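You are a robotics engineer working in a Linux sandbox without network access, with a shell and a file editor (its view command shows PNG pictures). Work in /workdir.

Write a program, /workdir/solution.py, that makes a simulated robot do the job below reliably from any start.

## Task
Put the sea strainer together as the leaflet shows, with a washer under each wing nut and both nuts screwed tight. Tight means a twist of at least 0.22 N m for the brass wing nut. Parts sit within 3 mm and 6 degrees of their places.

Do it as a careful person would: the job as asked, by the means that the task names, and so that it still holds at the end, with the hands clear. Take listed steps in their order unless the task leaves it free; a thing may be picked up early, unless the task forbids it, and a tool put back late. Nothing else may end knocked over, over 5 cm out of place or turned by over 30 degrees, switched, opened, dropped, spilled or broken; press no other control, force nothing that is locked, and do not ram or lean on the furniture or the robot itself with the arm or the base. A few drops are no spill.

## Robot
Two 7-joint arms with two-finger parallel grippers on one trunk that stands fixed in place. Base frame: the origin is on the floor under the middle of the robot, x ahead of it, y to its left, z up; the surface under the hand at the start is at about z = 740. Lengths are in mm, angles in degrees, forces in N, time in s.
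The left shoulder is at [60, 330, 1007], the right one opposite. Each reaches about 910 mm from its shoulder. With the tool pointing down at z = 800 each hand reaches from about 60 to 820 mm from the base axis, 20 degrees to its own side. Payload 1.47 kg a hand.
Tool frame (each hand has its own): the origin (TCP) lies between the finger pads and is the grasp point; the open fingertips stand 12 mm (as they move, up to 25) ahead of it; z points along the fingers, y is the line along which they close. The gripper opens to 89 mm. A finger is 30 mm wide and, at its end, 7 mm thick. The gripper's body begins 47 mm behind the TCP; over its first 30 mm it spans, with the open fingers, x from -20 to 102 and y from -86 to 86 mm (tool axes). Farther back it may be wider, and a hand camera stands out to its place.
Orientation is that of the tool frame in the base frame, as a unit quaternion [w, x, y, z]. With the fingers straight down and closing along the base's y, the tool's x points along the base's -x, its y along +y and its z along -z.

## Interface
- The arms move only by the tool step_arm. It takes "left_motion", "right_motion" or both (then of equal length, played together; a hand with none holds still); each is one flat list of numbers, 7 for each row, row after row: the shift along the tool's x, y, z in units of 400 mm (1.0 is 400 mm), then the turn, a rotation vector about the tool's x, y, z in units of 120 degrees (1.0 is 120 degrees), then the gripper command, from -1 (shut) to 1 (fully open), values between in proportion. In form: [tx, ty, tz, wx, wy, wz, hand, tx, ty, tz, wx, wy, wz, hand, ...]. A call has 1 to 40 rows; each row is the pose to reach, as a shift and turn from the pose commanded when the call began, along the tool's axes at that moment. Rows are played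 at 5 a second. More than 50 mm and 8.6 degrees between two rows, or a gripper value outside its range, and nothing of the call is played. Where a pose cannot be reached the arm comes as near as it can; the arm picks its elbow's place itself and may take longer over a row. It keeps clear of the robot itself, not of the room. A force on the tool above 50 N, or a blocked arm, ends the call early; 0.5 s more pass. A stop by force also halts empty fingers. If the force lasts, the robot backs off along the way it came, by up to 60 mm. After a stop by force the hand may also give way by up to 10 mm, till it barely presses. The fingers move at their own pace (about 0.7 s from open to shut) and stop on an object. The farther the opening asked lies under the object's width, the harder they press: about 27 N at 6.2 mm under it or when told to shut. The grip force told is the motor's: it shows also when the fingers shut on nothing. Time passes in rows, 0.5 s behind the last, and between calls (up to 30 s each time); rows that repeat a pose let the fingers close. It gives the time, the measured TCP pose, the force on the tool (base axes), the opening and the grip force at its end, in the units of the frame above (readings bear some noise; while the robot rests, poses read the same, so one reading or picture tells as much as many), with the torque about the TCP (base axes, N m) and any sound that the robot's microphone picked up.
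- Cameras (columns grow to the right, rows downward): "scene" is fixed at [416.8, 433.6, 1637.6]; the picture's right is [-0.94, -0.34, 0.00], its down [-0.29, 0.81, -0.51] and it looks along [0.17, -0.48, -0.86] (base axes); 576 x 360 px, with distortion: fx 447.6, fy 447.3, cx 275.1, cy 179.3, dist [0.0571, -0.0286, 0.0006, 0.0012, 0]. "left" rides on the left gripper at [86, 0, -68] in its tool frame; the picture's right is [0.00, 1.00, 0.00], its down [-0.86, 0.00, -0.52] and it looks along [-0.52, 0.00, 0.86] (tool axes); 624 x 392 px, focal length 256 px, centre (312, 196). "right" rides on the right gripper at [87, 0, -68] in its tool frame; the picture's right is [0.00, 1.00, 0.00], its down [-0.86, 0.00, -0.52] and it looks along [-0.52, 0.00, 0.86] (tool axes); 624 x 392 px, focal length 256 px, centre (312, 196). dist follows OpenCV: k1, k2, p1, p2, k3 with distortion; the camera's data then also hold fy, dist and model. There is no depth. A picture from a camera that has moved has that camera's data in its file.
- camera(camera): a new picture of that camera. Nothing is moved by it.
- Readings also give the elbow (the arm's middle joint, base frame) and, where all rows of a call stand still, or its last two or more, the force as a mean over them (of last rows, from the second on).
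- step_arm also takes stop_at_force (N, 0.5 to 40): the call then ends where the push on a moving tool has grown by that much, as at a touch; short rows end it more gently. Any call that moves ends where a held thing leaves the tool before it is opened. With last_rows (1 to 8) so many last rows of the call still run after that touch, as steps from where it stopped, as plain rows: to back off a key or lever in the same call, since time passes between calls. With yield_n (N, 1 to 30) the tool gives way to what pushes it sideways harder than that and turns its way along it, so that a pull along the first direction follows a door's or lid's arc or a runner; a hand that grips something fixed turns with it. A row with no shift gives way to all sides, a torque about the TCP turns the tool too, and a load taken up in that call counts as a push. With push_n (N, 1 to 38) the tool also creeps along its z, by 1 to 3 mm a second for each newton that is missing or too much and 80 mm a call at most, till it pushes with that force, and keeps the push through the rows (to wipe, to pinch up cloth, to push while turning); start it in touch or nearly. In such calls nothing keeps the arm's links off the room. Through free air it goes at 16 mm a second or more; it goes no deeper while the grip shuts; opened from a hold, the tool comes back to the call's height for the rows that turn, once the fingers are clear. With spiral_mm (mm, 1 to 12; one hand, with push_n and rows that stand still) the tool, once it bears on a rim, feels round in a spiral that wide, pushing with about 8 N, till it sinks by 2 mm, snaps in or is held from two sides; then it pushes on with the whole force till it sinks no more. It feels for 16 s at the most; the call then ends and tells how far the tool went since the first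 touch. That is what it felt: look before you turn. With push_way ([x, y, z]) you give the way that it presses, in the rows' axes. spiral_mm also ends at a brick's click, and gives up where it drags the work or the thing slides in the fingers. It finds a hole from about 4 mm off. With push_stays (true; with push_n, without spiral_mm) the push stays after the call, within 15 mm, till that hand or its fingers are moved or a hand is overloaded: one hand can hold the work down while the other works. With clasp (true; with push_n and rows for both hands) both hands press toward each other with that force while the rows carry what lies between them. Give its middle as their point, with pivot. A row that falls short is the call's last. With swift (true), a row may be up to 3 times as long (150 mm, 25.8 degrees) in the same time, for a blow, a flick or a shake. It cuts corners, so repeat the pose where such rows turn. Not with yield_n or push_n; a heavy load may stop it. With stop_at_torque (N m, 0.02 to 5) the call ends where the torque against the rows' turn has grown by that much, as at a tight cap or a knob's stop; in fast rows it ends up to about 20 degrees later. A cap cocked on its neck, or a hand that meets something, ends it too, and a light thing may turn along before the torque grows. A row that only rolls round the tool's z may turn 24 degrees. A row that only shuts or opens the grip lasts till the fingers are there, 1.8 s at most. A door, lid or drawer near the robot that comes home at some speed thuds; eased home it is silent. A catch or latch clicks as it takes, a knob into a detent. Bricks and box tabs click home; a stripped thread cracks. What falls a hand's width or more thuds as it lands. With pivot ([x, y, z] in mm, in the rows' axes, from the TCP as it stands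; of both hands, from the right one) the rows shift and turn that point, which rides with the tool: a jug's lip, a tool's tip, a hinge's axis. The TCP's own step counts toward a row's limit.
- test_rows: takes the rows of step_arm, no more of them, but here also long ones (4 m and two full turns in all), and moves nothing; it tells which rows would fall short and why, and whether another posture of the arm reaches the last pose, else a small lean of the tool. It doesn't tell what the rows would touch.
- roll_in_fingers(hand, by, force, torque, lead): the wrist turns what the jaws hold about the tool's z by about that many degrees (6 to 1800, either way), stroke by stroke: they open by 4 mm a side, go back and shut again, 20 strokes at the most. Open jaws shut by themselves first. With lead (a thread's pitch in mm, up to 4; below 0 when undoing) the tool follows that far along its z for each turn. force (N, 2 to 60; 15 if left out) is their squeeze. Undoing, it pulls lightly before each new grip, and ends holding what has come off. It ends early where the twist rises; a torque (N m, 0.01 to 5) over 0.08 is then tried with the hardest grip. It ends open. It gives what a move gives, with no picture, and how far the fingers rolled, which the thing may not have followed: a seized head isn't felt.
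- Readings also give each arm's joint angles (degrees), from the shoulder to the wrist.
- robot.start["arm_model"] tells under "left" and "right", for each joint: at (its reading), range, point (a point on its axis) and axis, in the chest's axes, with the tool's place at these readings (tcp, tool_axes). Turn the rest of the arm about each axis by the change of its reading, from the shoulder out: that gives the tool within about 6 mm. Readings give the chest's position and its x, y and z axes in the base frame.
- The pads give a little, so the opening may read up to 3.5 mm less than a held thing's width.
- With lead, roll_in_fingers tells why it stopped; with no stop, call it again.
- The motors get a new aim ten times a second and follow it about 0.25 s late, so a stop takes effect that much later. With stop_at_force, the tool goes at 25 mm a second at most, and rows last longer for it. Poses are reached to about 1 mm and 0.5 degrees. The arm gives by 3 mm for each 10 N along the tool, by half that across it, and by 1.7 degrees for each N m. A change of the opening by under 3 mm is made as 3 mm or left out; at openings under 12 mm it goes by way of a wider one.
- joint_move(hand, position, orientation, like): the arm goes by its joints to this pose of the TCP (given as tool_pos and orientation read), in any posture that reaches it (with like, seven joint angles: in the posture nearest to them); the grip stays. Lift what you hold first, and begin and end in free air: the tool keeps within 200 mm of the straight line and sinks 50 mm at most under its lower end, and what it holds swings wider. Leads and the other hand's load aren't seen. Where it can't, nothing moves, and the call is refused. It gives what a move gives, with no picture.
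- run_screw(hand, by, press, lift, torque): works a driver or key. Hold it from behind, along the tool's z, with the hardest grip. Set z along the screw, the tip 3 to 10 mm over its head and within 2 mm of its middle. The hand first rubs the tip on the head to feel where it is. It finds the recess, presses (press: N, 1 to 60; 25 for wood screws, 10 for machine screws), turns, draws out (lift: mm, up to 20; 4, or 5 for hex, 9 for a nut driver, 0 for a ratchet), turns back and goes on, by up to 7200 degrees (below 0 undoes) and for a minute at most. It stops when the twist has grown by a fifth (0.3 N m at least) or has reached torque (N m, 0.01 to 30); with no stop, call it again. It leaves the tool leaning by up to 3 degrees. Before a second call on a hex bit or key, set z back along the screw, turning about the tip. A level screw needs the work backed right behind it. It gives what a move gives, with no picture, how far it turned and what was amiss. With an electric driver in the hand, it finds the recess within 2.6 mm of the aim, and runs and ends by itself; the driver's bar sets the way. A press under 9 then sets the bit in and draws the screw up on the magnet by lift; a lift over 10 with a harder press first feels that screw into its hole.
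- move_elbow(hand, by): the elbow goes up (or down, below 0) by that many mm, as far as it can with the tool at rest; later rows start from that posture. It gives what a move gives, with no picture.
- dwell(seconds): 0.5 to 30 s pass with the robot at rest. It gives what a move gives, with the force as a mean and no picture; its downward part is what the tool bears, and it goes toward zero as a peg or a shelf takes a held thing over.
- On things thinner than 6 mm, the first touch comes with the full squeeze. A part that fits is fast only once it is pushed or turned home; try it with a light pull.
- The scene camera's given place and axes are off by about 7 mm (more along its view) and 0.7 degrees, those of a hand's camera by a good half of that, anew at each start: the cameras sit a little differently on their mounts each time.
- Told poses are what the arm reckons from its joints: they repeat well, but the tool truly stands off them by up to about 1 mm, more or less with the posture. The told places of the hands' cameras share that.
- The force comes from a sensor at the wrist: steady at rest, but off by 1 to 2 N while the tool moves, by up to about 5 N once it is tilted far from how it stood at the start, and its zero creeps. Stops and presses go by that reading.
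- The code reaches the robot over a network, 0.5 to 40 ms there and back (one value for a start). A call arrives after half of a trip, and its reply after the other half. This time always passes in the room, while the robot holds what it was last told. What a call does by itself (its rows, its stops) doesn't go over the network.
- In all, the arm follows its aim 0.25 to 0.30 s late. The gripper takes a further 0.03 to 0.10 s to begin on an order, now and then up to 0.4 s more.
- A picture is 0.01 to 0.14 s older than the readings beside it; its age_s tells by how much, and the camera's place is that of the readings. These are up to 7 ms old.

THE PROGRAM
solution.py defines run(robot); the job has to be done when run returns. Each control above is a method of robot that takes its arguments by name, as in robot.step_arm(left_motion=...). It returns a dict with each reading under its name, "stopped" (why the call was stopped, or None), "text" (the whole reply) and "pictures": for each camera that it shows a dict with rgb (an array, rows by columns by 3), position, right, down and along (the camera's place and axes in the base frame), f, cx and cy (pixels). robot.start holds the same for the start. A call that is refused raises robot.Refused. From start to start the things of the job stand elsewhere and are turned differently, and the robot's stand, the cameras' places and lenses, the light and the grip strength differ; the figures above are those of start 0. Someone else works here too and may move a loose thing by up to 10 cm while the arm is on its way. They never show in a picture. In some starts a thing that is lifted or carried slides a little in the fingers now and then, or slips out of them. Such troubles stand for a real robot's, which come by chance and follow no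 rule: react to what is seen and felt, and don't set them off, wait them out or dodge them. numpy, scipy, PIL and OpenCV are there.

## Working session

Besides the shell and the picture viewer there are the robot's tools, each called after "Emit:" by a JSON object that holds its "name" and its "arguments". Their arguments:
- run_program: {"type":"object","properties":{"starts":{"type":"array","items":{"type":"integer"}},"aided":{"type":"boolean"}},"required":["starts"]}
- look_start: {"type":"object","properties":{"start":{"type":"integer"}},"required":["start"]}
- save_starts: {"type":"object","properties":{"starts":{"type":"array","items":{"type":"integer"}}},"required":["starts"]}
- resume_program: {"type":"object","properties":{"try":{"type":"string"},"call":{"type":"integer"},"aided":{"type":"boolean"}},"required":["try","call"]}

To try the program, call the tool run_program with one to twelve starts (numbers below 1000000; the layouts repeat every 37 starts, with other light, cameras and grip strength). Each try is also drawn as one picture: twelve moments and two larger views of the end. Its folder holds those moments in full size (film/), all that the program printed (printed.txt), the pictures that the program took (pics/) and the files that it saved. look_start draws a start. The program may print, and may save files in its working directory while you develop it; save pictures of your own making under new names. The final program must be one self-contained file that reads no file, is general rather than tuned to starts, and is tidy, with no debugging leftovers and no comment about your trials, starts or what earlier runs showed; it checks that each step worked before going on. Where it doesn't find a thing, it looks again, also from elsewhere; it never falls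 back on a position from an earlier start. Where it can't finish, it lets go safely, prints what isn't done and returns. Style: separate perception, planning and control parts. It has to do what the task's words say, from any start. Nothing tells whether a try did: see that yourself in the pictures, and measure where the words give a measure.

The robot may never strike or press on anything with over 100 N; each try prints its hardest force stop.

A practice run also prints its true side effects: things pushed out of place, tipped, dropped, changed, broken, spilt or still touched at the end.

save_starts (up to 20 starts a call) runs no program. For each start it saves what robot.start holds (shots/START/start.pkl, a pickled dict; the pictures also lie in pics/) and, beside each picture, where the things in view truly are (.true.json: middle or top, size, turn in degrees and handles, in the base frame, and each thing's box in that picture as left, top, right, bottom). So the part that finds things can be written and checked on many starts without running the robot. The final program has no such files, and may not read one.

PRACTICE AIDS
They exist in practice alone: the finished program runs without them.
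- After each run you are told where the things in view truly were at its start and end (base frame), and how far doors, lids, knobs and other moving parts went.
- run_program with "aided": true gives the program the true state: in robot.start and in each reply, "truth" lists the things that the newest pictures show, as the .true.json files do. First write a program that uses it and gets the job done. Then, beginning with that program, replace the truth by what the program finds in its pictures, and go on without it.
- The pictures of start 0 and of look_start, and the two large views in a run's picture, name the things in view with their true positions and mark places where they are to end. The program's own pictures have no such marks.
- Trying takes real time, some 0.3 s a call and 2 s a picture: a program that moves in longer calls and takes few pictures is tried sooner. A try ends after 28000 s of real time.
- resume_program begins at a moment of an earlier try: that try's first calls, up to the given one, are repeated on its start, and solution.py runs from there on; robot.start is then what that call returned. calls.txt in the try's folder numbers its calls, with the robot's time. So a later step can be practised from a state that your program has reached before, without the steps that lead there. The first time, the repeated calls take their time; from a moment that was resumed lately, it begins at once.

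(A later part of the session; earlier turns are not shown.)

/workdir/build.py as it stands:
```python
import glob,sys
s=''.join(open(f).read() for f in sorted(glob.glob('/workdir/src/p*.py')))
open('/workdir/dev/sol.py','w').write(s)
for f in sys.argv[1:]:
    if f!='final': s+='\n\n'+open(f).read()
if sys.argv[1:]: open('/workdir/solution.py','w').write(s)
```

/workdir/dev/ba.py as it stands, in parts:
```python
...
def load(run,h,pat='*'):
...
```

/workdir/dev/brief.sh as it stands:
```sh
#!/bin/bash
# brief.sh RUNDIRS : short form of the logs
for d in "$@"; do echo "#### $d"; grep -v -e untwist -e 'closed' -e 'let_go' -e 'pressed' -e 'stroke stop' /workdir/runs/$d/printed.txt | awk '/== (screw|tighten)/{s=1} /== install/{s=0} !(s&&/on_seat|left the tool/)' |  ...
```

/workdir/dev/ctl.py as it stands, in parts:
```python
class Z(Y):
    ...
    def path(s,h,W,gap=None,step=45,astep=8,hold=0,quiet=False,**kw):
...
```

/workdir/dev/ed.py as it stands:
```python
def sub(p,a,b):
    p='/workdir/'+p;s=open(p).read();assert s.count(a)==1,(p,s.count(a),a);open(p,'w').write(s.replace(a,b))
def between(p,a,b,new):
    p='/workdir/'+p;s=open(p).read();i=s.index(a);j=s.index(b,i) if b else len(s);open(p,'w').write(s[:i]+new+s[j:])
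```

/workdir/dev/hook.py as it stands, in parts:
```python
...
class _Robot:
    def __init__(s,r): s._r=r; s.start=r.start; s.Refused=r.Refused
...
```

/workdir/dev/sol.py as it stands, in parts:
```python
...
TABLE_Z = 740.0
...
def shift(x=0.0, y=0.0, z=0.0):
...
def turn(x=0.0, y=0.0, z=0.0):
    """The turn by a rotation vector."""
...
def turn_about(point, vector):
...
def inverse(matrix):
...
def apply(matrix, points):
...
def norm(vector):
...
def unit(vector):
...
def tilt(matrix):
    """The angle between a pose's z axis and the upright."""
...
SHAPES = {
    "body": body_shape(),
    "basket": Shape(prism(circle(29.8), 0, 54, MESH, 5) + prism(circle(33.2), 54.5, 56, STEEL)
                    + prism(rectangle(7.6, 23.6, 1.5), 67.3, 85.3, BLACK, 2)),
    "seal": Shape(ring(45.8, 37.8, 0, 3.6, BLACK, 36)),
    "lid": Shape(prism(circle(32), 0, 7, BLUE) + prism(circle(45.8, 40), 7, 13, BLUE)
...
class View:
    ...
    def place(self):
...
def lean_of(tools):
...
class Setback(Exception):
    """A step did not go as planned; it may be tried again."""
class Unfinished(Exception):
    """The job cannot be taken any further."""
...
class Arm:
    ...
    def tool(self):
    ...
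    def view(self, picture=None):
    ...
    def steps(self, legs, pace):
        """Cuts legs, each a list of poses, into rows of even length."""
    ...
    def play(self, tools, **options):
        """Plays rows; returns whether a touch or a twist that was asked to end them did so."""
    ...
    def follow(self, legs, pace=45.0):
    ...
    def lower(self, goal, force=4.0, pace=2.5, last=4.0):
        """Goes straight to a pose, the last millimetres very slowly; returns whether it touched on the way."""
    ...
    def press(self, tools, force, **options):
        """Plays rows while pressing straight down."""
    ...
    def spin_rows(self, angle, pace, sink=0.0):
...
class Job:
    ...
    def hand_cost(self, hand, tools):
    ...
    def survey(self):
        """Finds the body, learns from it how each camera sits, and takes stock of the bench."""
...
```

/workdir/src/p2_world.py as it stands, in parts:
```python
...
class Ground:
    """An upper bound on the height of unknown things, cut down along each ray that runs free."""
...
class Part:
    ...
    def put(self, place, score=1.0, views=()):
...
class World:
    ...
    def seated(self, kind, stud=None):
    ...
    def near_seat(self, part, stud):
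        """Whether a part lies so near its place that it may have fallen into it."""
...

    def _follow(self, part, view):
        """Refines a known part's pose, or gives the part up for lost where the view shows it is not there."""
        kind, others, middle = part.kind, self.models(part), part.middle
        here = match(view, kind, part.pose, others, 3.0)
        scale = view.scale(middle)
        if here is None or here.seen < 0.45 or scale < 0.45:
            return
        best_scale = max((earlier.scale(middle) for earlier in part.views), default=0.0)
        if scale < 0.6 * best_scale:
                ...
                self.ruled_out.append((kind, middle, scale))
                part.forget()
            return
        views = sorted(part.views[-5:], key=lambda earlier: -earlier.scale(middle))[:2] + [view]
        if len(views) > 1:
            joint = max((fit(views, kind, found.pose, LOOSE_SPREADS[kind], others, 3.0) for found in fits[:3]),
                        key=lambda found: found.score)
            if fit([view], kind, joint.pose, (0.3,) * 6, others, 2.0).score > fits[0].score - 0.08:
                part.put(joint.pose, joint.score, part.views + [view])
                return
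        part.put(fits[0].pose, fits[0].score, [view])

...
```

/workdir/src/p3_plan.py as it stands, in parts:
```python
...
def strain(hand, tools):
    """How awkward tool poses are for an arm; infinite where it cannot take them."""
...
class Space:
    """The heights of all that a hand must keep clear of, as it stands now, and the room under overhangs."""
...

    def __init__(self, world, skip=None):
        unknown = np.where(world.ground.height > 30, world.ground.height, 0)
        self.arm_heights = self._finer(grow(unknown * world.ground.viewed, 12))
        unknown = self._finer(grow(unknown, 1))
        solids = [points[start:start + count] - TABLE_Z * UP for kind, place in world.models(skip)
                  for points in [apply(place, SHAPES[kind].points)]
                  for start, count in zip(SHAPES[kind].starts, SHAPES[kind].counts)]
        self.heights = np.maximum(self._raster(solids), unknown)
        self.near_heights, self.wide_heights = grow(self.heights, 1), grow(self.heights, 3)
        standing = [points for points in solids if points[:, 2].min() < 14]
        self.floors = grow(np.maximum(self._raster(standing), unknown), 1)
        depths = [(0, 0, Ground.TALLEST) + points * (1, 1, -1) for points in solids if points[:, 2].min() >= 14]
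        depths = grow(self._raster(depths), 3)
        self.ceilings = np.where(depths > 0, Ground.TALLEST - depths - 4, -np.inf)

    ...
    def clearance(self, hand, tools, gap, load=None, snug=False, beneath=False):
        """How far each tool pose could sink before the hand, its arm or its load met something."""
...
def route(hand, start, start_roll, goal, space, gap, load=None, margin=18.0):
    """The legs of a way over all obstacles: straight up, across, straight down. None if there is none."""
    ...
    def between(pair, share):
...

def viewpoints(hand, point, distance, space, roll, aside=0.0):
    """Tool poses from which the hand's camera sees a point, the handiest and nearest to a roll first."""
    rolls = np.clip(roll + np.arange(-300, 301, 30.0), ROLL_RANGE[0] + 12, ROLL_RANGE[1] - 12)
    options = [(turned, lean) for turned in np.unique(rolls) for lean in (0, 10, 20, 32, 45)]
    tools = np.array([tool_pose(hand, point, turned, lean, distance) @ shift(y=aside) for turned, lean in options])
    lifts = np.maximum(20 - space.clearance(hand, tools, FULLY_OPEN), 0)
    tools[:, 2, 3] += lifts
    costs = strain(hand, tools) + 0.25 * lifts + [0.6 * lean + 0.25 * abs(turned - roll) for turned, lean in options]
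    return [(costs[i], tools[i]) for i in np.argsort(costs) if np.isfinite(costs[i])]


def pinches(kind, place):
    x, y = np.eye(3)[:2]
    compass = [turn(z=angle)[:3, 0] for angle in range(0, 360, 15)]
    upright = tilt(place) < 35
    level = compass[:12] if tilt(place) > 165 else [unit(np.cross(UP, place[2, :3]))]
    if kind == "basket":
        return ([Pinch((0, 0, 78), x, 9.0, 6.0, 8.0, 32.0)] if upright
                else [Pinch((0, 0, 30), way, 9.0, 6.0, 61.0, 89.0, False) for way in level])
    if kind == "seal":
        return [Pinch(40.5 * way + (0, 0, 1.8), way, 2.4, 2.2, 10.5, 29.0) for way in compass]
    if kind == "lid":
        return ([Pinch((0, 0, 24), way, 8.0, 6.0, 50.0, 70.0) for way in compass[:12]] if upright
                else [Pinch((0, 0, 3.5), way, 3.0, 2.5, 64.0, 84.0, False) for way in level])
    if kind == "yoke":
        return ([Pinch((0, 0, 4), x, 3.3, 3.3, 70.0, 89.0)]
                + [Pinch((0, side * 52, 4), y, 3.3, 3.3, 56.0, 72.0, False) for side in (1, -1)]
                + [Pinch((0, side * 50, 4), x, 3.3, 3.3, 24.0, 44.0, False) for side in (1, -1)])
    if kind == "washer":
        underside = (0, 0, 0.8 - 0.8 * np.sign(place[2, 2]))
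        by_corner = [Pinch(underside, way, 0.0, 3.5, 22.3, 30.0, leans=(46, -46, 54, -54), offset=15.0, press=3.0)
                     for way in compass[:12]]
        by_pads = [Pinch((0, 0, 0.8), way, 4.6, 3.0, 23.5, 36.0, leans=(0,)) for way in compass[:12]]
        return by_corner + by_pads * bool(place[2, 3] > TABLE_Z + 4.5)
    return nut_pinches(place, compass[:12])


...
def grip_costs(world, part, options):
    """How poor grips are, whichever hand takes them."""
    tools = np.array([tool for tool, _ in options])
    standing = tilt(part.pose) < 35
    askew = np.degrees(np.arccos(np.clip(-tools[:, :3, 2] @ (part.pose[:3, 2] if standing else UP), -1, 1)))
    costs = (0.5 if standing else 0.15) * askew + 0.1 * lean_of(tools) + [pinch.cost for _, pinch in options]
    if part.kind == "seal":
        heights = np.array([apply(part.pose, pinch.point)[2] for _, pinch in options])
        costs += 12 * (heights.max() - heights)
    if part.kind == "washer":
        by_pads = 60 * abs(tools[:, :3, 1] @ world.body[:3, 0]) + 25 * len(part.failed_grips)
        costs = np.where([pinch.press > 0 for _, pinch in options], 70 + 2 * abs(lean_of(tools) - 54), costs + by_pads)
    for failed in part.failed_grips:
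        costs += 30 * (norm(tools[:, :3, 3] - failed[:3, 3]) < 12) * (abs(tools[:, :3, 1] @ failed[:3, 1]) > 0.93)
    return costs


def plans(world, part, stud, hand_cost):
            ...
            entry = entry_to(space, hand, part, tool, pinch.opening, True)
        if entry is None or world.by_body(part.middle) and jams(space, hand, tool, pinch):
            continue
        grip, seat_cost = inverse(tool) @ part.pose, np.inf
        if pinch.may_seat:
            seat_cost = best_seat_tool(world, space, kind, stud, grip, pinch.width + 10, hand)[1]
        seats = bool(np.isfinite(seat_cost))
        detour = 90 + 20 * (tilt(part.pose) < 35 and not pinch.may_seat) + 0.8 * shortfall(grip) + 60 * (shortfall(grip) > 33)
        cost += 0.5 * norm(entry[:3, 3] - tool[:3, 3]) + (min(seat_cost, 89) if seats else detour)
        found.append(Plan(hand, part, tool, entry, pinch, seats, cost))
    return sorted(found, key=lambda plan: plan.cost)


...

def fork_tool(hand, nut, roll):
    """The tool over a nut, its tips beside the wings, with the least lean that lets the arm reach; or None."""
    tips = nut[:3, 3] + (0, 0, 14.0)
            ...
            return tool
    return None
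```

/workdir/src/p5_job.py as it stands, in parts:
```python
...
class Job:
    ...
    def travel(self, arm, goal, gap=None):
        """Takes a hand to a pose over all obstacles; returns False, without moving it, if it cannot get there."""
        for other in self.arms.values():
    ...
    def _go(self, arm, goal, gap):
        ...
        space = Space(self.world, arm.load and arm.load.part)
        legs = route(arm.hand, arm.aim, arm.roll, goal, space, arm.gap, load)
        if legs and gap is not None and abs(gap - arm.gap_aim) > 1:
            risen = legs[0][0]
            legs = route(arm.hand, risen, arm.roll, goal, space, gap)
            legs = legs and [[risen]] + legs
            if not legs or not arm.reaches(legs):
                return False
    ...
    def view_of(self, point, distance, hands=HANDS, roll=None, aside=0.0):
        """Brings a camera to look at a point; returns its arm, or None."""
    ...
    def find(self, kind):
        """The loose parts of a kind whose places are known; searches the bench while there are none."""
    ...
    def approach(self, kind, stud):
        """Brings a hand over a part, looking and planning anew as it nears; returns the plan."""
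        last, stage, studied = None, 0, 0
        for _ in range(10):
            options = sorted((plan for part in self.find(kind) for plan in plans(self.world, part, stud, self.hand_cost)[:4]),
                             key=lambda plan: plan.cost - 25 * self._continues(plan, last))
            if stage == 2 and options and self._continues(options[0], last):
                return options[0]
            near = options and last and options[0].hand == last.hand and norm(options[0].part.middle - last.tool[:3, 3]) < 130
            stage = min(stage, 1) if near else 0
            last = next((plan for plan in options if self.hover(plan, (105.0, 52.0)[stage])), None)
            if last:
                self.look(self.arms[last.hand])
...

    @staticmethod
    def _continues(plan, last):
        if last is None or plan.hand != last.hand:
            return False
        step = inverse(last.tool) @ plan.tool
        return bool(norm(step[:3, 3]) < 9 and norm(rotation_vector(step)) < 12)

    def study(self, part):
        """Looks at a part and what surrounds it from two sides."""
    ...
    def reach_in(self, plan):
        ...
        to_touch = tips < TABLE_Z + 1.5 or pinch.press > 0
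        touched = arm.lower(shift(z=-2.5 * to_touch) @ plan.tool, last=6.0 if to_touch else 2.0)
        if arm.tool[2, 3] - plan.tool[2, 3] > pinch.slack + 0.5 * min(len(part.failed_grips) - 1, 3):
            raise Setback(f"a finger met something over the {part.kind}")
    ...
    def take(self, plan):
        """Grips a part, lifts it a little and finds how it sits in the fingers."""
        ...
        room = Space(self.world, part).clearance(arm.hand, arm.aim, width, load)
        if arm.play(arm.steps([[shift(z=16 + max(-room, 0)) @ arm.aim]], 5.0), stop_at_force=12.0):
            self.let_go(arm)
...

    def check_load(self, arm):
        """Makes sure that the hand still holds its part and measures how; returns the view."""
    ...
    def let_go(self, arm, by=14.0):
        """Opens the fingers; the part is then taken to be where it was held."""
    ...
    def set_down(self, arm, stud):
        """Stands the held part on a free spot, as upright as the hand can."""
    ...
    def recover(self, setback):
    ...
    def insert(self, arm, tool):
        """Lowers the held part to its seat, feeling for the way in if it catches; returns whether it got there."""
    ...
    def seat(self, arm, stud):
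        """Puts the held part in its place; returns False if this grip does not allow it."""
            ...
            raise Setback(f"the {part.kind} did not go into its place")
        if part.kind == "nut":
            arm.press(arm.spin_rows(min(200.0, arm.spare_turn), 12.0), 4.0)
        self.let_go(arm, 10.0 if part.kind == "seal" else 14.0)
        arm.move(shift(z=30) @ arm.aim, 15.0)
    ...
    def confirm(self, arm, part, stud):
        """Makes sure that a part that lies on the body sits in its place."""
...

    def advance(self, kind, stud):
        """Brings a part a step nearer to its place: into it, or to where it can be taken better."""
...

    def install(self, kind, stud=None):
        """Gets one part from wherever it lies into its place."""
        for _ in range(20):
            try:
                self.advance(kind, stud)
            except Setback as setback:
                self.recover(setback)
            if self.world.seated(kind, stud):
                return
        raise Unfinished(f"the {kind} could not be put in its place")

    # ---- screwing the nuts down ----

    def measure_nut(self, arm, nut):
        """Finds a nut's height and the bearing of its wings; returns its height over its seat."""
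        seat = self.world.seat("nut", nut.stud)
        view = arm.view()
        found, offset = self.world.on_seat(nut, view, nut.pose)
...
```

```bash
cd /workdir; cat > /tmp/e3.py <<'EOF'
import sys; sys.path.insert(0,'/workdir/dev')
from ed import *
sub('src/p3_plan.py','''    def __init__(self, world, skip=None):
        unknown = np.where(world.ground.height > 30, world.ground.height, 0)
''','''    def __init__(self, world, skip=None, tallest=Ground.TALLEST):
        unknown = np.where((world.ground.height > 30) & (world.ground.height <= tallest), world.ground.height, 0)
''')
sub('src/p3_plan.py','''def viewpoints(''','''def way_out(world, hand, start, gap, part, load):
    """Legs that take a hand up and aside where it stands too near something tall to rise over it."""
    space = Space(world, part)
    risen = shift(z=max(10 - Space(world, part, 70.0).clearance(hand, start, gap, load), 0)) @ start
    if space.clearance(hand, risen, gap, load) > 0:
        return None
    for distance in (12, 25, 45, 70):
        tools = np.array([shift(*turn(z=angle)[:3, 0] * distance) @ risen for angle in range(0, 360, 30)])
        free = (space.clearance(hand, tools, gap, load) > 0) & np.isfinite(strain(hand, tools))
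        if free.any():
            return [[risen], [shift(*unit((tools[free] - risen)[:, :3, 3].mean(0)) * (distance + 8)) @ risen]]
    return None


def viewpoints(''')
sub('src/p5_job.py','''        legs = route(arm.hand, arm.aim, arm.roll, goal, space, arm.gap, load)
        if legs and gap''','''        legs = route(arm.hand, arm.aim, arm.roll, goal, space, arm.gap, load)
        aside = not legs and way_out(self.world, arm.hand, arm.aim, arm.gap, arm.load and arm.load.part, load)
        if aside:
            arm.follow(aside, 12.0)
            legs = route(arm.hand, arm.aim, arm.roll, goal, space, arm.gap, load)
        if legs and gap''')
sub('src/p5_job.py','returns False, without moving it, if it cannot get there','returns False if it finds no way there')
# nut start
sub('src/p3_plan.py','''def fork_tool(''','''def starting_turn(hand, tool, nut, most):
    """Rows that turn a held nut clockwise about its stud, as far as the arm can follow."""
    rows = np.array([turn_about(nut[:3, 3], (0, 0, -angle)) @ tool for angle in np.arange(0, max(most, 1), 8.0)])
    possible = np.logical_and.accumulate(np.isfinite(strain(hand, rows)))
    return [tool] + list(rows[possible])


def fork_tool(''')
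sub('src/p5_job.py','''            arm.press(arm.spin_rows(min(200.0, arm.spare_turn), 12.0), 4.0)
''','''            arm.press(starting_turn(arm.hand, arm.aim, arm.aim @ arm.load.grip, min(200.0, arm.spare_turn)), 4.0)
''')
# near seat
sub('src/p5_job.py','''        """Brings a hand over a part, looking and planning anew as it nears; returns the plan."""
        last, stage, studied = None, 0, 0
        for _ in range(10):
''','''        """Brings a hand over a part, looking and planning anew as it nears; returns the plan.

        Returns None if a part turns out to lie in its place already.
        """
        last, stage, studied = None, 0, 0
        for _ in range(10):
            for part in self.find(kind):
                arm = self.world.near_seat(part, stud) and not part.inspected and self.view_of(part.middle, 70.0)
                if arm:
                    return self.confirm(arm, part, stud)
''')
between('src/p5_job.py','    def advance(','    # ---- screwing','''    def install(self, kind, stud=None):
        """Gets one part from wherever it lies into its place."""
        for _ in range(20):
            try:
                plan = self.approach(kind, stud)
                if plan:
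                    arm = self.arms[plan.hand]
                    self.take(plan)
                    if not (plan.seats and self.seat(arm, stud)):
                        self.set_down(arm, stud)
            except Setback as setback:
                self.recover(setback)
            if self.world.seated(kind, stud):
                return
        raise Unfinished(f"the {kind} could not be put in its place")

''')
# washer detour, seal grips
sub('src/p3_plan.py','''        cost += 0.5 * norm(entry''','''        detour += 100 * (kind == "washer" and not pinch.press)
        cost += 0.5 * norm(entry''')
sub('src/p3_plan.py','way, 2.4, 2.2, 10.5, 29.0)','way, 2.4, 3.0, 10.5, 29.0)')
sub('src/p3_plan.py','''        costs += 12 * (heights.max() - heights)
''','''        costs += 12 * np.maximum(heights.max() - heights - 1.5, 0) + 5 * askew * (heights < TABLE_Z + 4.5)
''')
sub('src/p5_job.py','pinch.slack + 0.5 * min','pinch.slack + 0.3 * min')
sub('src/p2_world.py','''            if part.kind == "nut":
                changes += [turn(x=angle) for angle in (25, -25, 70, -70, 110, -110)]
''','''            rolls = {"nut": (25, -25, 70, -70, 110, -110), "seal": (6, -6, 12, -12)}.get(part.kind, ())
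            changes += [turn(x=angle) for angle in rolls]
''')
between('src/p5_job.py','''        if arm.play(arm.steps([[shift(z=16''','    def check_load','''        low, grip = arm.aim, arm.load.grip
        stuck = arm.play(arm.steps([[shift(z=16 + max(-room, 0)) @ low]], 5.0), stop_at_force=12.0)
        if not stuck:
            self.check_load(arm)
        sags = part.kind == "seal" and tilt(inverse(grip) @ arm.load.grip) > 5 and len(part.failed_grips) < 4
        if stuck or sags:
            failed, arm.load = part.failed_grips, arm.load._replace(grip=grip)
            arm.lower(low)
            self.let_go(arm)
            part.failed_grips = failed
            raise Setback(f"the {part.kind} did not come up well")

''')
EOF
python /tmp/e3.py; python build.py dev/hook.py; dev/brief.sh 030_start3 | sed -n 2,16p; grep -E "^\((20[6-9]|21[0-1]|22[2-6]|24[4-8]|25[8-9]|26[0-2])," runs/030_start1/joints.txt | cut -c1-90; cd dev; python show.py 030_start1 2 1 46z 47z 52z 53z
```

```text
[32] body [570.3 10.3 740. ] 0.01 [(array([ 0.6, -0.9, -3.5]), [0.21, -0.26, -0.06]), (array([ 0.8, 1.1, -1.6]), [0.07, -0.02, 0.51])]
[32] == install ('basket',) clock 38.6
[38] take v11 right [411. 8.8 835.1] hd131 ln1 seats w8 e0 c0 sc0.73 [411.4 8.2 783.7] tl1 | err[1.4 0.2 0.7] tl0 dyaw0.3
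[43] held v12 0.63/0.7 slid [-0.1 -0.5 1. ] [-0.1 0.2 0. ] [411.6 8.9 798.3] tl1 | err[ 0.6 -0.1 0.3] tl0 dyaw0.5
[46] held v13 0.89/0.7 slid [ 0. -0.3 0.4] [-0.2 0.2 -0.1] [571. 10.8 908.2] tl0 | err[ 0. -0.2 -0.8] tl1 dyaw0.1
[49] insert True [569. 9.6 849.1] hd90 ln1 off [0.3 0.5 0.7] F [0.3 0.1 0.4] gap 8.1
[53] on_seat v14 0.75/0.8 [-0.3 0.5 0.6] [570. 10.8 797.1] tl0 | err[-0. -0.2 0.1] tl0 dyaw0.5
[53] == install ('seal',) clock 82.5
[59] take v16 right [482.2 192.2 765.6] hd135 ln1 seats w10 e0 c7 sc0.75 [510.4 221. 740.1] tl1 | err[-0.6 2. -1.9] tl0
[64] held v17 0.90/0.8 slid [ 1. -1. -0.8] [0.7 0.5 1.9] [510.8 221. 759.5] tl1 | err[ 0.8 1. -1.5] tl0
[67] held v18 0.88/0.8 slid [-0.5 -0.2 0.3] [ 0. 0.1 -0.1] [569.5 10.4 868.3] tl0 | err[ 0.5 1.4 -1.7] tl1
[70] insert True [534.4 -10.1 850.9] hd122 ln1 off [-0.3 0.7 -1.5] F [-0.4 -0.3 2.2] gap 10.4
[74] on_seat v19 0.90/0.7 [-0.6 0.5 -1.1] [569.9 11.2 820.4] tl0 | err[ 0.9 1.2 -1.6] tl0
[78] on_seat v20 0.84/0.8 [-0.9 0.2 -0.1] [569.3 10.2 821.3] tl1 | err[ 0.3 0.2 -0.7] tl0
[78] == install ('lid',) clock 111.1
(206, 'left', [539.1, 3.5, 773.5], [-0.393, -0.444, 0.772, -0.23], [4.5, 48.9, 16.0, 91.1,
(207, 'left', [538.7, 3.0, 766.5], [-0.393, -0.446, 0.772, -0.226], [4.8, 49.8, 15.9, 90.6
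(208, 'left', [538.9, 2.9, 766.4], [-0.394, -0.445, 0.772, -0.227], [4.7, 50.0, 16.0, 90.4
(209, 'left', [540.4, 2.7, 766.2], [-0.391, -0.447, 0.772, -0.227], [4.8, 49.9, 16.0, 90.5
(210, 'left', [540.3, 2.8, 766.1], [-0.391, -0.446, 0.772, -0.229], [4.7, 49.9, 16.0, 90.6
(211, 'left', [540.5, 2.8, 766.6], [-0.391, -0.446, 0.772, -0.229], [4.6, 49.8, 16.1, 90.6
(222, 'right', [527.7, -44.4, 773.3], [-0.422, 0.34, 0.822, 0.175], [24.4, 54.1, -15.8, 79
(223, 'right', [526.9, -45.0, 766.8], [-0.422, 0.34, 0.822, 0.175], [24.3, 54.7, -15.5, 79
(224, 'right', [526.9, -45.0, 766.7], [-0.423, 0.339, 0.822, 0.175], [24.2, 54.8, -15.5, 7
(225, 'right', [527.1, -45.8, 766.8], [-0.423, 0.338, 0.822, 0.177], [24.1, 54.8, -15.5, 7
(226, 'right', [526.4, -45.6, 785.6], [-0.423, 0.339, 0.822, 0.175], [24.1, 52.4, -15.4, 8
(244, 'left', [546.6, -20.8, 773.2], [-0.395, -0.446, 0.771, -0.224], [7.1, 51.6, 16.1, 86
(245, 'left', [547.0, -21.2, 766.6], [-0.395, -0.447, 0.771, -0.225], [7.1, 52.5, 16.1, 85
(246, 'left', [547.4, -21.5, 766.4], [-0.395, -0.446, 0.771, -0.226], [7.1, 52.7, 16.2, 85
(247, 'left', [548.5, -21.8, 766.2], [-0.392, -0.445, 0.772, -0.227], [7.1, 52.7, 16.2, 85
(248, 'left', [548.7, -21.6, 766.6], [-0.393, -0.445, 0.772, -0.228], [7.0, 52.6, 16.3, 85
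(258, 'right', [542.5, -51.0, 773.1], [-0.39, 0.446, 0.773, 0.225], [2.1, 47.1, 12.8, 92.9
(259, 'right', [543.0, -51.0, 766.9], [-0.395, 0.446, 0.771, 0.226], [1.9, 48.3, 13.0, 92.
(260, 'right', [543.3, -50.8, 766.7], [-0.395, 0.445, 0.771, 0.227], [1.9, 48.5, 13.0, 91.
(261, 'right', [544.4, -50.7, 766.8], [-0.396, 0.444, 0.771, 0.228], [1.8, 48.7, 13.1, 91.
(262, 'right', [543.1, -50.8, 784.5], [-0.396, 0.445, 0.771, 0.226], [1.5, 46.3, 13.3, 92.
```

View /workdir/v/m.png

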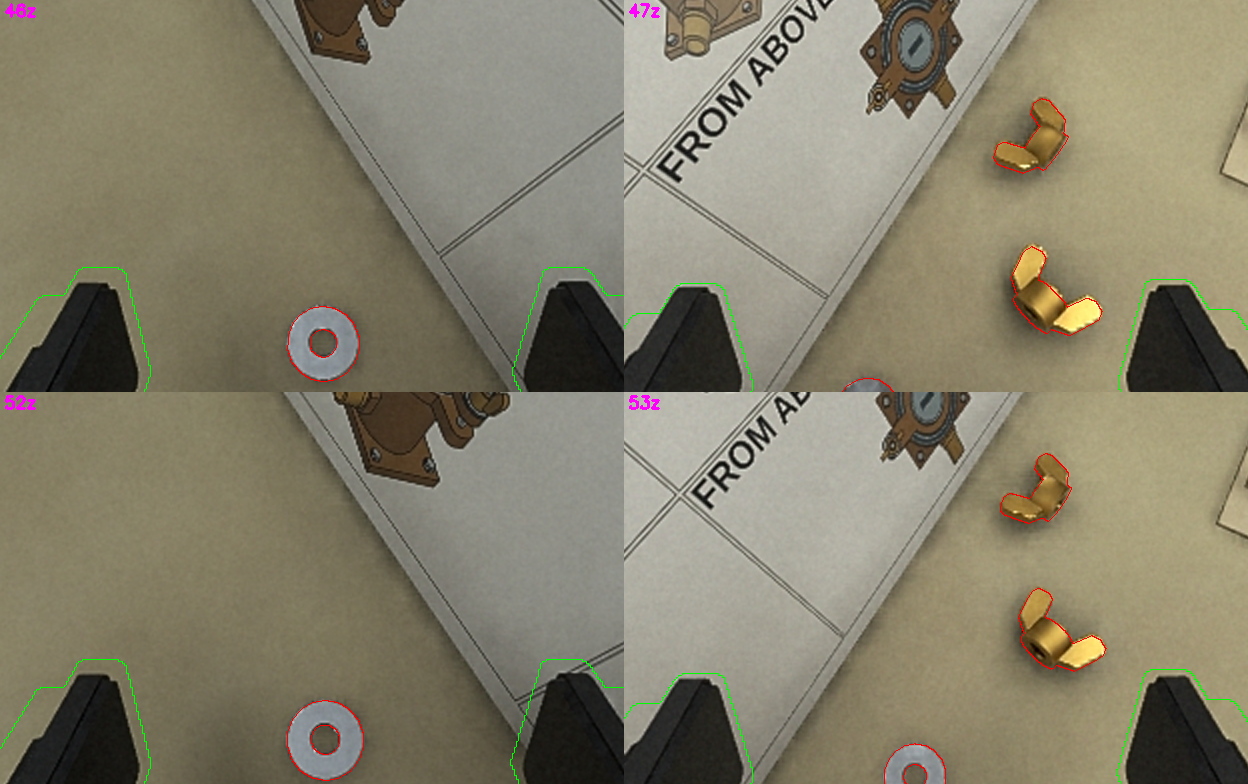

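```bash
cd /workdir; cat > dev/x3.py <<'EOF'
_plans=plans
class X: hand='left';dx=0;part=None
def plans(world,part,stud,hand_cost):
    if X.part is not None and part is not X.part: return []
    out=[]
    for p in _plans(world,part,stud,lambda h,t: hand_cost(h,t)+(0 if h==X.hand else np.inf)):
        d=shift(*unit(p.tool[:3,2]*(1,1,0))*X.dx)
        out.append(p._replace(tool=d@p.tool,entry=d@p.entry))
    return out
def _assemble(job):
    job.survey()
    p=job.approach('washer',1);X.part=p.part;job.take(p);job.set_down(job.arms[p.hand],1)
    res=[]
    for hand in ('left','right'):
      for dx in (0,3,-2,5,1.5,-4,7,0,3,-2,5):
        X.hand,X.dx=hand,dx
        try:
            p=job.approach('washer',1);arm=job.arms[p.hand];c0=p.part.middle
            job.take(p)
            g=arm.load.grip;gap=arm.gap
            a=arm.aim;arm.follow([[shift(z=40)@a],[shift(40,0,40)@a],[a]],30)
            res.append((hand,dx,'ok',gap,g[:3,3].round(1).tolist(),round(float(lean_of(a)))))
            job.set_down(arm,1)
        except Setback as e:
            res.append((hand,dx,str(e)));job.recover(e)
        X.part.failed_grips=[]
        print('RES',res[-1])
Job.assemble=_assemble
EOF
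python build.py dev/hook.py dev/x3.py
```

```text
(no output)
```

Emit:
{"name": "run_program", "arguments": {"starts": [1], "aided": true}}

```text
start 1: the program ran to its end; ended at 946 s after 738 calls; force stops 0; side effects: none; picture: runs/031_start1/film.png
truly, at the start (base frame, mm): strainer basket middle [584.0, -43.0, 783.0], turned -178.0 degrees; lid seal middle [667.0, -300.0, 750.0], turned 88.0 degrees; clear lid middle [724.0, -174.0, 758.0], turned 176.0 degrees; lid yoke middle [624.0, 211.0, 752.0], turned 98.0 degrees; steel washer middle [717.0, 143.0, 749.0], turned 93.0 degrees; steel washer middle [715.0, 198.0, 749.0], turned 90.0 degrees; brass wing nut middle [525.0, 95.0, 749.0], turned -99.0 degrees; brass wing nut middle [561.0, 35.0, 749.0], turned 163.0 degrees; strainer leaflet middle [392.0, -10.0, 873.0], turned 89.0 degrees
truly, at the end (base frame, mm): strainer basket middle [584.0, -43.0, 783.0], turned -178.0 degrees; lid seal middle [667.0, -300.0, 750.0], turned 88.0 degrees; clear lid middle [724.0, -174.0, 758.0], turned 176.0 degrees; lid yoke middle [624.0, 211.0, 752.0], turned 98.0 degrees; steel washer middle [717.0, 143.0, 749.0], turned 93.0 degrees; steel washer middle [608.0, 64.0, 741.0], turned 63.0 degrees; brass wing nut middle [525.0, 95.0, 749.0], turned -99.0 degrees; brass wing nut middle [561.0, 35.0, 749.0], turned 163.0 degrees; screw box middle [340.0, 490.0, 765.0], turned 95.0 degrees; protection tape middle [340.0, -540.0, 764.0], turned 90.0 degrees
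07]   study washer
[215]   study washer
[223]   lost washer v42 [608.8  65.5 741.1]
Trying again: no hand got a good way to the washer.
RES ('right', 0, 'no hand got a good way to the washer')
[223]   study washer
[231]   study washer
[239]   lost washer v46 [716.4 143.8 749.2]
Trying again: no hand got a good way to the washer.
RES ('right', 3, 'no hand got a good way to the washer')
[312]   study washer
[319]   study washer
[327]   lost washer v71 [609.3  65.3 741.8]
Trying again: no hand got a good way to the washer.
RES ('right', -2, 'no hand got a good way to the washer')
[327]   study washer
[335]   study washer
[343]   lost washer v75 [716.7 143.3 749. ]
Trying again: no hand got a good way to the washer.
RES ('right', 5, 'no hand got a good way to the washer')
[414]   study washer
[421]   study washer
[429]   lost washer v100 [716.8 143.7 748.3]
Trying again: no hand got a good way to the washer.
RES ('right', 1.5, 'no hand got a good way to the washer')
[429]   study washer
[437]   study washer
[445]   lost washer v104 [608.4  65.  740.4]
Trying again: no hand got a good way to the washer.
RES ('right', -4, 'no hand got a good way to the washer')
[516]   study washer
[523]   study washer
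[531]   lost washer v129 [608.6  65.2 741.3]
Trying again: no hand got a good way to the washer.
RES ('right', 7, 'no hand got a good way to the washer')
[531]   study washer
[539]   study washer
[547]   lost washer v133 [716.9 143.5 749.3]
Trying again: no hand got a good way to the washer.
RES ('right', 0, 'no hand got a good way to the washer')
[618]   study washer
[625]   study washer
[633]   lost washer v158 [716.6 143.3 749.5]
Trying again: no hand got a good way to the washer.
RES ('right', 3, 'no hand got a good way to the washer')
[633]   study washer
[641]   study washer
[649]   lost washer v162 [608.4  65.6 739.9]
Trying again: no hand got a good way to the washer.
RES ('right', -2, 'no hand got a good way to the washer')
[721]   study washer
[728]   study washer
[736]   lost washer v187 [716.8 143.5 750.1]
Trying again: no hand got a good way to the washer.
RES ('right', 5, 'no hand got a good way to the washer')
Not done: the yoke is not in its place; the lid is not in its place; the basket is not in its place; the seal is not in its place; the nut is not in its place; the nut is not in its place; the washer is not in its place; the washer is not in its place; a wing nut is not tight; a wing nut is not tight.
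[738] == end clock 945.6 real 635 cpu 142
```

```bash
cd /workdir; grep -E "RES|Stopped|Error" runs/031_start1/printed.txt
```

```text
RES ('left', 0, 'ok', 22.3, [-15.1, 0.3, 26.6], 55)
RES ('left', 3, 'ok', 22.3, [-17.8, -0.0, 23.7], 54)
RES ('left', -2, 'the fingers did not close on the washer')
RES ('left', 5, 'the fingers did not close on the washer')
RES ('left', 1.5, 'the fingers did not close on the washer')
RES ('left', -4, 'the fingers did not close on the washer')
RES ('left', 7, 'the fingers did not close on the washer')
RES ('left', 0, 'ok', 22.0, [-15.9, -0.0, 26.0], 54)
RES ('left', 3, 'ok', 22.3, [-16.7, 0.3, 23.6], 54)
RES ('left', -2, 'the fingers did not close on the washer')
RES ('left', 5, 'the fingers did not close on the washer')
RES ('right', 0, 'no hand got a good way to the washer')
RES ('right', 3, 'no hand got a good way to the washer')
RES ('right', -2, 'no hand got a good way to the washer')
RES ('right', 5, 'no hand got a good way to the washer')
RES ('right', 1.5, 'no hand got a good way to the washer')
RES ('right', -4, 'no hand got a good way to the washer')
RES ('right', 7, 'no hand got a good way to the washer')
RES ('right', 0, 'no hand got a good way to the washer')
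RES ('right', 3, 'no hand got a good way to the washer')
RES ('right', -2, 'no hand got a good way to the washer')
RES ('right', 5, 'no hand got a good way to the washer')
```

```bash
cd /workdir; grep -E "RES|take|closed|STOP" runs/031_start1/printed.txt | head -46 | sed 's/; the commanded pose is now the measured one//; s/  */ /g'| cut -c1-150
```

```text
[43] take v11 left [711.8 209.2 774.5] hd105 ln54 seats w22 e0 c103 sc0.82 [714.8 197.7 748.4] tl0 | err[-0.2 -0.3 -0.6] tl0
[47] closed 22.3 26.2 z 774.6 F [-0.1 0.8 5.1]
[60] take v14 left [632.9 84.4 766.9] hd90 ln55 seats w22 e0 c103 sc0.97 [632.9 72.6 739.6] tl1 | err[-0.1 0.6 -1.4] tl0
[64] closed 22.3 25.9 z 766.7 F [-1.6 0.3 5.4]
RES ('left', 0, 'ok', 22.3, [-15.1, 0.3, 26.6], 55)
[78] take v17 left [634. 81.5 767. ] hd80 ln54 seats w22 e0 c103 sc0.93 [632.3 72.9 738.5] tl0 | err[-0.7 -0.1 -2.5] tl0
[82] closed 22.3 25.5 z 766.6 F [-1.2 0.7 5.5]
RES ('left', 3, 'ok', 22.3, [-17.8, -0.0, 23.7], 54)
[96] take v20 left [612.3 84.3 766.9] hd90 ln54 seats w22 e0 c103 sc0.96 [612.3 70.5 739.7] tl0 | err[-0.7 -0.5 -1.3] tl0
[99] closed 0.0 19.5 z 766.1 F [-0.2 0.3 2.4]
RES ('left', -2, 'the fingers did not close on the washer')
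[107] take v22 left [613. 62.8 767. ] hd90 ln54 seats w22 e0 c103 sc0.97 [612.9 56. 739.3] tl1 | err[-1.1 0. -1.7] tl0
[111] closed 0.0 19.9 z 766.1 F [ 1.1 -0.5 4.9]
RES ('left', 5, 'the fingers did not close on the washer')
[119] take v24 left [615.2 75.6 767.1] hd90 ln54 seats w22 e0 c102 sc0.97 [615.1 65.6 738.7] tl0 | err[-0.9 -0.4 -2.3] tl0
[122] closed 0.0 19.0 z 766.1 F [-1. 1.2 4.3]
RES ('left', 1.5, 'the fingers did not close on the washer')
[130] take v26 left [619.2 62. 766.9] hd90 ln54 seats w22 e0 c102 sc0.97 [619.2 46.3 739.2] tl0 | err[-0.8 0.3 -1.8] tl0
[134] closed 0.0 19.5 z 766.0 F [-1.1 0.1 5.1]
RES ('left', -4, 'the fingers did not close on the washer')
[142] take v28 left [618.4 36. 767. ] hd90 ln54 seats w22 e0 c103 sc0.96 [618.3 31.2 739.6] tl0 | err[-0.7 0.2 -1.4] tl0
[146] closed 0.0 20.6 z 766.1 F [ 1.1 -0.3 4.1]
RES ('left', 7, 'the fingers did not close on the washer')
[154] take v30 left [618.8 52. 767. ] hd90 ln54 seats w22 e0 c102 sc0.92 [618.8 40.3 739.2] tl0 | err[-0.2 0.3 -1.8] tl0
[158] closed 22.0 25.6 z 766.8 F [-0.4 -0.6 4.6]
RES ('left', 0, 'ok', 22.0, [-15.9, -0.0, 26.0], 54)
[172] take v33 left [613.2 80.8 766.9] hd90 ln55 seats w22 e0 c103 sc0.97 [613.2 71.9 740. ] tl1 | err[ 0.2 -0.1 -1. ] tl0
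[176] closed 22.3 25.7 z 766.5 F [-1.3 0.5 5.7]
RES ('left', 3, 'ok', 22.3, [-16.7, 0.3, 23.6], 54)
[190] take v36 left [613. 86.6 766.9] hd90 ln55 seats w22 e0 c103 sc0.93 [612.9 72.7 739.2] tl1 | err[-0.1 -0.3 -1.8] tl0
[194] closed 0.0 19.8 z 765.6 F [1.3 0.6 4.5]
RES ('left', -2, 'the fingers did not close on the washer')
[202] take v38 left [611.1 68.9 766.9] hd90 ln54 seats w22 e0 c103 sc0.97 [611.1 62.1 739.2] tl1 | err[-0.9 0.1 -1.8] tl0
[206] closed 0.0 19.9 z 767.9 F [ 0.5 -0.7 6.5]
RES ('left', 5, 'the fingers did not close on the washer')
RES ('right', 0, 'no hand got a good way to the washer')
RES ('right', 3, 'no hand got a good way to the washer')
RES ('right', -2, 'no hand got a good way to the washer')
RES ('right', 5, 'no hand got a good way to the washer')
RES ('right', 1.5, 'no hand got a good way to the washer')
RES ('right', -4, 'no hand got a good way to the washer')
RES ('right', 7, 'no hand got a good way to the washer')
RES ('right', 0, 'no hand got a good way to the washer')
RES ('right', 3, 'no hand got a good way to the washer')
RES ('right', -2, 'no hand got a good way to the washer')
RES ('right', 5, 'no hand got a good way to the washer')
```

```bash
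cd /workdir; cat > /tmp/e4.py <<'EOF'
import sys; sys.path.insert(0,'/workdir/dev')
from ed import *
sub('src/p3_plan.py','''offset=15.0, press=3.0)''','''offset=16.0, press=5.0)''')
sub('src/p5_job.py','''shift(z=-2.5 * to_touch) @ plan.tool''','''shift(z=-max(2.5 * to_touch, pinch.press)) @ plan.tool''')
sub('src/p2_world.py','''    def _follow(self, part, view):''','''    @staticmethod
    def _unsunk(kind, place, view):
        """Draws a pose that lies partly under the bench top back along the camera's ray."""
        ray = view.place[:3, 3] - place[:3, 3]
        sunk = max(TABLE_Z - apply(place, SHAPES[kind].points)[:, 2].min(), 0)
        return shift(*ray * min(sunk, 3.0) / ray[2]) @ place

    def _follow(self, part, view):''')
sub('src/p2_world.py','part.put(joint.pose, joint.score','part.put(self._unsunk(kind, joint.pose, view), joint.score')
sub('src/p2_world.py','part.put(fits[0].pose, fits[0].score','part.put(self._unsunk(kind, fits[0].pose, view), fits[0].score')
sub('dev/x3.py','(0,3,-2,5,1.5,-4,7,0,3,-2,5)','(0,1.5,-1.5,0,1.5,-1.5,0,3,-3,0)')
EOF
python /tmp/e4.py; python build.py dev/hook.py dev/x3.py
```

```text
(no output)
```

Emit:
{"name": "run_program", "arguments": {"starts": [2], "aided": true}}

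```text
start 2: the program ran to its end; ended at 731 s after 595 calls; force stops 1, the hardest at 50 N; side effects: none; picture: runs/032_start2/film.png
truly, at the start (base frame, mm): strainer basket middle [607.0, 138.0, 783.0], turned -16.0 degrees; lid seal middle [561.0, 277.0, 747.0], turned -85.0 degrees; clear lid middle [377.0, -78.0, 758.0], turned -158.0 degrees; lid yoke middle [663.0, -212.0, 749.0], turned -91.0 degrees; steel washer middle [585.0, -192.0, 749.0], turned -90.0 degrees; steel washer middle [585.0, -248.0, 749.0], turned -90.0 degrees; brass wing nut middle [434.0, 42.0, 749.0], turned 84.0 degrees; brass wing nut middle [397.0, -246.0, 749.0], turned -59.0 degrees
truly, at the end (base frame, mm): strainer basket middle [607.0, 138.0, 783.0], turned -16.0 degrees; lid seal middle [561.0, 277.0, 747.0], turned -85.0 degrees; clear lid middle [377.0, -78.0, 758.0], turned -158.0 degrees; lid yoke middle [663.0, -212.0, 749.0], turned -91.0 degrees; steel washer middle [470.0, -121.0, 741.0], turned -159.0 degrees; steel washer middle [231.0, -191.0, 741.0], turned 60.0 degrees; brass wing nut middle [434.0, 42.0, 749.0], turned 84.0 degrees; brass wing nut middle [397.0, -246.0, 749.0], turned -59.0 degrees
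eld v118 0.97/0.9 slid [-0.2  0.1 -0.4] [-0.  -0.1  0.4] [ 471.7 -124.8  757.8] tl1 | err[-0.3  2.2  0.8] tl1
[518]   let_go [ 473.6 -136.8  767. ] hd-80 ln54 gap 22.4 F [2.2 0.1 1.4]
RES ('right', 1.5, 'ok', 22.4, [-15.5, 0.1, 23.2], 54)
[526] take v120 right [ 476.  -139.2  769.1] hd-75 ln54 seats w22 e0 c100 sc0.93 [ 472.8 -127.1  742.1] tl0 | err[0.8 1.9 1.1] tl0
[530]   closed 22.4 26.6 z 767.0 F [-0.4 -1.6 13.4]
[532]   held v121 0.98/0.9 slid [-0.1  0.3  0.2] [ 0.  -1.1 -0.4] [ 472.6 -126.3  758.1] tl1 | err[-0.4  2.7  1.1] tl0
[536]   let_go [ 474.6 -140.4  766.8] hd-80 ln55 gap 22.4 F [2.1 0.2 1. ]
RES ('right', -1.5, 'ok', 22.4, [-13.2, 0.3, 25.8], 54)
[544] take v123 right [ 475.8 -138.1  768.4] hd-75 ln54 seats w22 e0 c100 sc0.97 [ 473.  -127.5  741.4] tl0 | err[1.  1.5 0.4] tl0
[548]   closed 22.4 27.3 z 767.0 F [-0.4 -0.5 12.9]
[550]   held v124 0.98/0.9 slid [0.7 0.  0.4] [-0.1 -1.  -0.3] [ 473.8 -126.7  757.4] tl2 | err[-0.2  2.3  0.4] tl0
[554]   let_go [ 474.7 -139.4  766.8] hd-80 ln55 gap 22.4 F [2.1 0.6 0.9]
RES ('right', 0, 'ok', 22.4, [-14.2, 0.0, 24.8], 54)
[562] take v126 right [ 474.7 -135.5  769.5] hd-80 ln54 seats w22 e0 c100 sc0.92 [ 473.3 -127.5  742.6] tl0 | err[1.3 2.5 1.6] tl0
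[566]   closed 0.0 21.7 z 767.5 F [ 0.4  1.9 13.7]
Trying again: the fingers did not close on the washer.
RES ('right', 3, 'the fingers did not close on the washer')
[574] take v128 right [ 480.8 -144.8  767.9] hd-75 ln54 seats w22 e0 c101 sc0.95 [ 477.2 -131.4  740.9] tl0 | err[ 1.2  1.6 -0.1] tl0
[578]   closed 0.0 20.5 z 766.3 F [ 1.1 -1.9 10.4]
Trying again: the fingers did not close on the washer.
RES ('right', -3, 'the fingers did not close on the washer')
[586] take v130 right [ 476.5 -128.8  768. ] hd-75 ln54 seats w22 e0 c100 sc0.97 [ 473.5 -118.1  741. ] tl0 | err[0.5 1.9 0. ] tl0
[590]   closed 23.6 25.8 z 766.9 F [ 1.5  0.2 11.8]
[591]     STOP stopped in row 4 (right hand): the held thing left the tool; the commanded pose is now the measured one
Trying again: the washer slipped out of the fingers.
[591]   lost washer v130 [ 473.5 -118.7  751.5]
RES ('right', 0, 'the washer slipped out of the fingers')
Not done: the yoke is not in its place; the lid is not in its place; the basket is not in its place; the seal is not in its place; the nut is not in its place; the nut is not in its place; the washer is not in its place; the washer is not in its place; a wing nut is not tight; a wing nut is not tight.
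[595] == end clock 731.0 real 494 cpu 97
```

```bash
cd /workdir; grep -E "RES|take|closed|STOP" runs/032_start2/printed.txt | sed 's/; the commanded pose is now the measured one//; s/  */ /g; s/seats.*|//'| awk '/take/{printf "%s",$0;next} /closed/{printf "%s ",$0;next}1' | cut -c1-230
```

```text
[39] take v11 left [ 574.6 -248. 776.3] hd179 ln53  err[0.2 0.5 0.2] tl0[42] closed 24.0 27.7 z 771.1 F [ 0.3 -0.7 0.8] [57] take v14 left [ 320.4 -219.2 768. ] hd45 ln54  err[ 0.8 -0.8 -0.1] tl0[61] closed 22.8 27.9 z 767.0 F [0.
RES ('left', 0, 'the washer slipped out of the fingers')
[86] take v19 left [ 321.2 -221.9 768.5] hd45 ln53  err[ 1.9 -1.3 0.3] tl0[90] closed 22.8 27.9 z 767.2 F [-0.9 1.7 9. ] RES ('left', 1.5, 'ok', 22.8, [-14.6, -0.8, 24.5], 53)
[104] take v22 left [ 316.1 -218.2 768.1] hd30 ln53  err[ 0.4 -0.3 -0.1] tl0[108] closed 0.0 23.0 z 766.5 F [ 1.3 -0.2 6.8] RES ('left', -1.5, 'the fingers did not close on the washer')
[116] take v24 left [ 289. -231.5 768.1] hd45 ln53  err[-0.5 -0.1 0. ] tl0[120] closed 22.4 28.0 z 766.9 F [-0.4 1.3 8. ] RES ('left', 0, 'ok', 22.4, [-13.5, -1.6, 25.4], 53)
[134] take v27 left [ 279.1 -241.9 768.1] hd40 ln53  err[ 1.1 0.3 -0. ] tl0[138] closed 22.4 28.2 z 767.0 F [0.4 0.7 7.1] RES ('left', 1.5, 'ok', 22.4, [-16.2, -1.0, 23.6], 53)
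[152] take v30 left [ 281.1 -239.3 767.9] hd45 ln54  err[ 0.4 0. -0.1] tl0[156] closed 21.9 26.3 z 767.0 F [-0.4 0.4 7.9] RES ('left', -1.5, 'ok', 21.9, [-14.4, -0.8, 26.7], 54)
[170] take v33 left [ 281.2 -240.9 768. ] hd39 ln53  err[ 0.9 -0.7 -0.1] tl0[174] closed 21.9 25.9 z 767.0 F [-0.4 0.5 7.5] RES ('left', 0, 'ok', 21.9, [-15.2, -0.9, 25.5], 53)
[188] take v36 left [ 277.5 -241.9 768.1] hd45 ln53  err[ 0.1 -0.4 -0.1] tl0[192] closed 22.4 28.6 z 766.9 F [0.5 1.1 8.2] RES ('left', 3, 'ok', 22.4, [-16.7, -1.1, 22.6], 54)
[206] take v39 left [ 282.7 -238.4 768.9] hd45 ln54  err[ 1. -0.2 0.9] tl0[210] closed 0.0 22.3 z 766.6 F [-0.7 0.9 7.4] RES ('left', -3, 'the fingers did not close on the washer')
[218] take v41 left [ 261.6 -265.6 768. ] hd45 ln53  err[-0. -0.2 -0.1] tl0[222] closed 21.9 27.6 z 767.0 F [0.3 0.2 7.1] RES ('left', 0, 'ok', 21.9, [-15.7, -0.7, 24.6], 53)
[239] take v44 right [ 273.7 -252.4 769.1] hd-75 ln46  err[-0.1 1.3 -0.2] tl0[243] closed 0.0 13.7 z 769.0 F [ 0.2 -1.9 27.8] RES ('right', 0, 'the fingers did not close on the washer')
[254] take v46 right [ 271.6 -255.4 769.1] hd-60 ln46  err[-0.2 1.4 -0.2] tl0[258] STOP stopped in row 1 (right hand): the force on the tool passed its limit at 50 N (the readings are from after the stop)
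RES ('right', 1.5, 'the right arm was stopped: stopped in row 1 (right hand): the force on the tool passed its limit at 50 N (the readings are from after the stop)')
RES ('right', -1.5, 'no hand got a good way to the washer')
[489] take v114 right [ 584.1 -192.8 766.9] hd165 ln2  err[-0.2 -0.9 -2.7] tl0[492] closed 22.4 27.9 z 768.7 F [0.7 0.9 3.3] RES ('right', 0, 'ok', 22.4, [4.3, 0.6, 23.7], 2)
[508] take v117 right [ 475.3 -134.1 768.5] hd-75 ln54  err[-0.2 2. 0.5] tl0[512] closed 22.4 26.5 z 767.0 F [ 3.1 0.7 11.1] RES ('right', 1.5, 'ok', 22.4, [-15.5, 0.1, 23.2], 54)
[526] take v120 right [ 476. -139.2 769.1] hd-75 ln54  err[0.8 1.9 1.1] tl0[530] closed 22.4 26.6 z 767.0 F [-0.4 -1.6 13.4] RES ('right', -1.5, 'ok', 22.4, [-13.2, 0.3, 25.8], 54)
[544] take v123 right [ 475.8 -138.1 768.4] hd-75 ln54  err[1. 1.5 0.4] tl0[548] closed 22.4 27.3 z 767.0 F [-0.4 -0.5 12.9] RES ('right', 0, 'ok', 22.4, [-14.2, 0.0, 24.8], 54)
[562] take v126 right [ 474.7 -135.5 769.5] hd-80 ln54  err[1.3 2.5 1.6] tl0[566] closed 0.0 21.7 z 767.5 F [ 0.4 1.9 13.7] RES ('right', 3, 'the fingers did not close on the washer')
[574] take v128 right [ 480.8 -144.8 767.9] hd-75 ln54  err[ 1.2 1.6 -0.1] tl0[578] closed 0.0 20.5 z 766.3 F [ 1.1 -1.9 10.4] RES ('right', -3, 'the fingers did not close on the washer')
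[586] take v130 right [ 476.5 -128.8 768. ] hd-75 ln54  err[0.5 1.9 0. ] tl0[590] closed 23.6 25.8 z 766.9 F [ 1.5 0.2 11.8] [591] STOP stopped in row 4 (right hand): the held thing left the tool
RES ('right', 0, 'the washer slipped out of the fingers')
```

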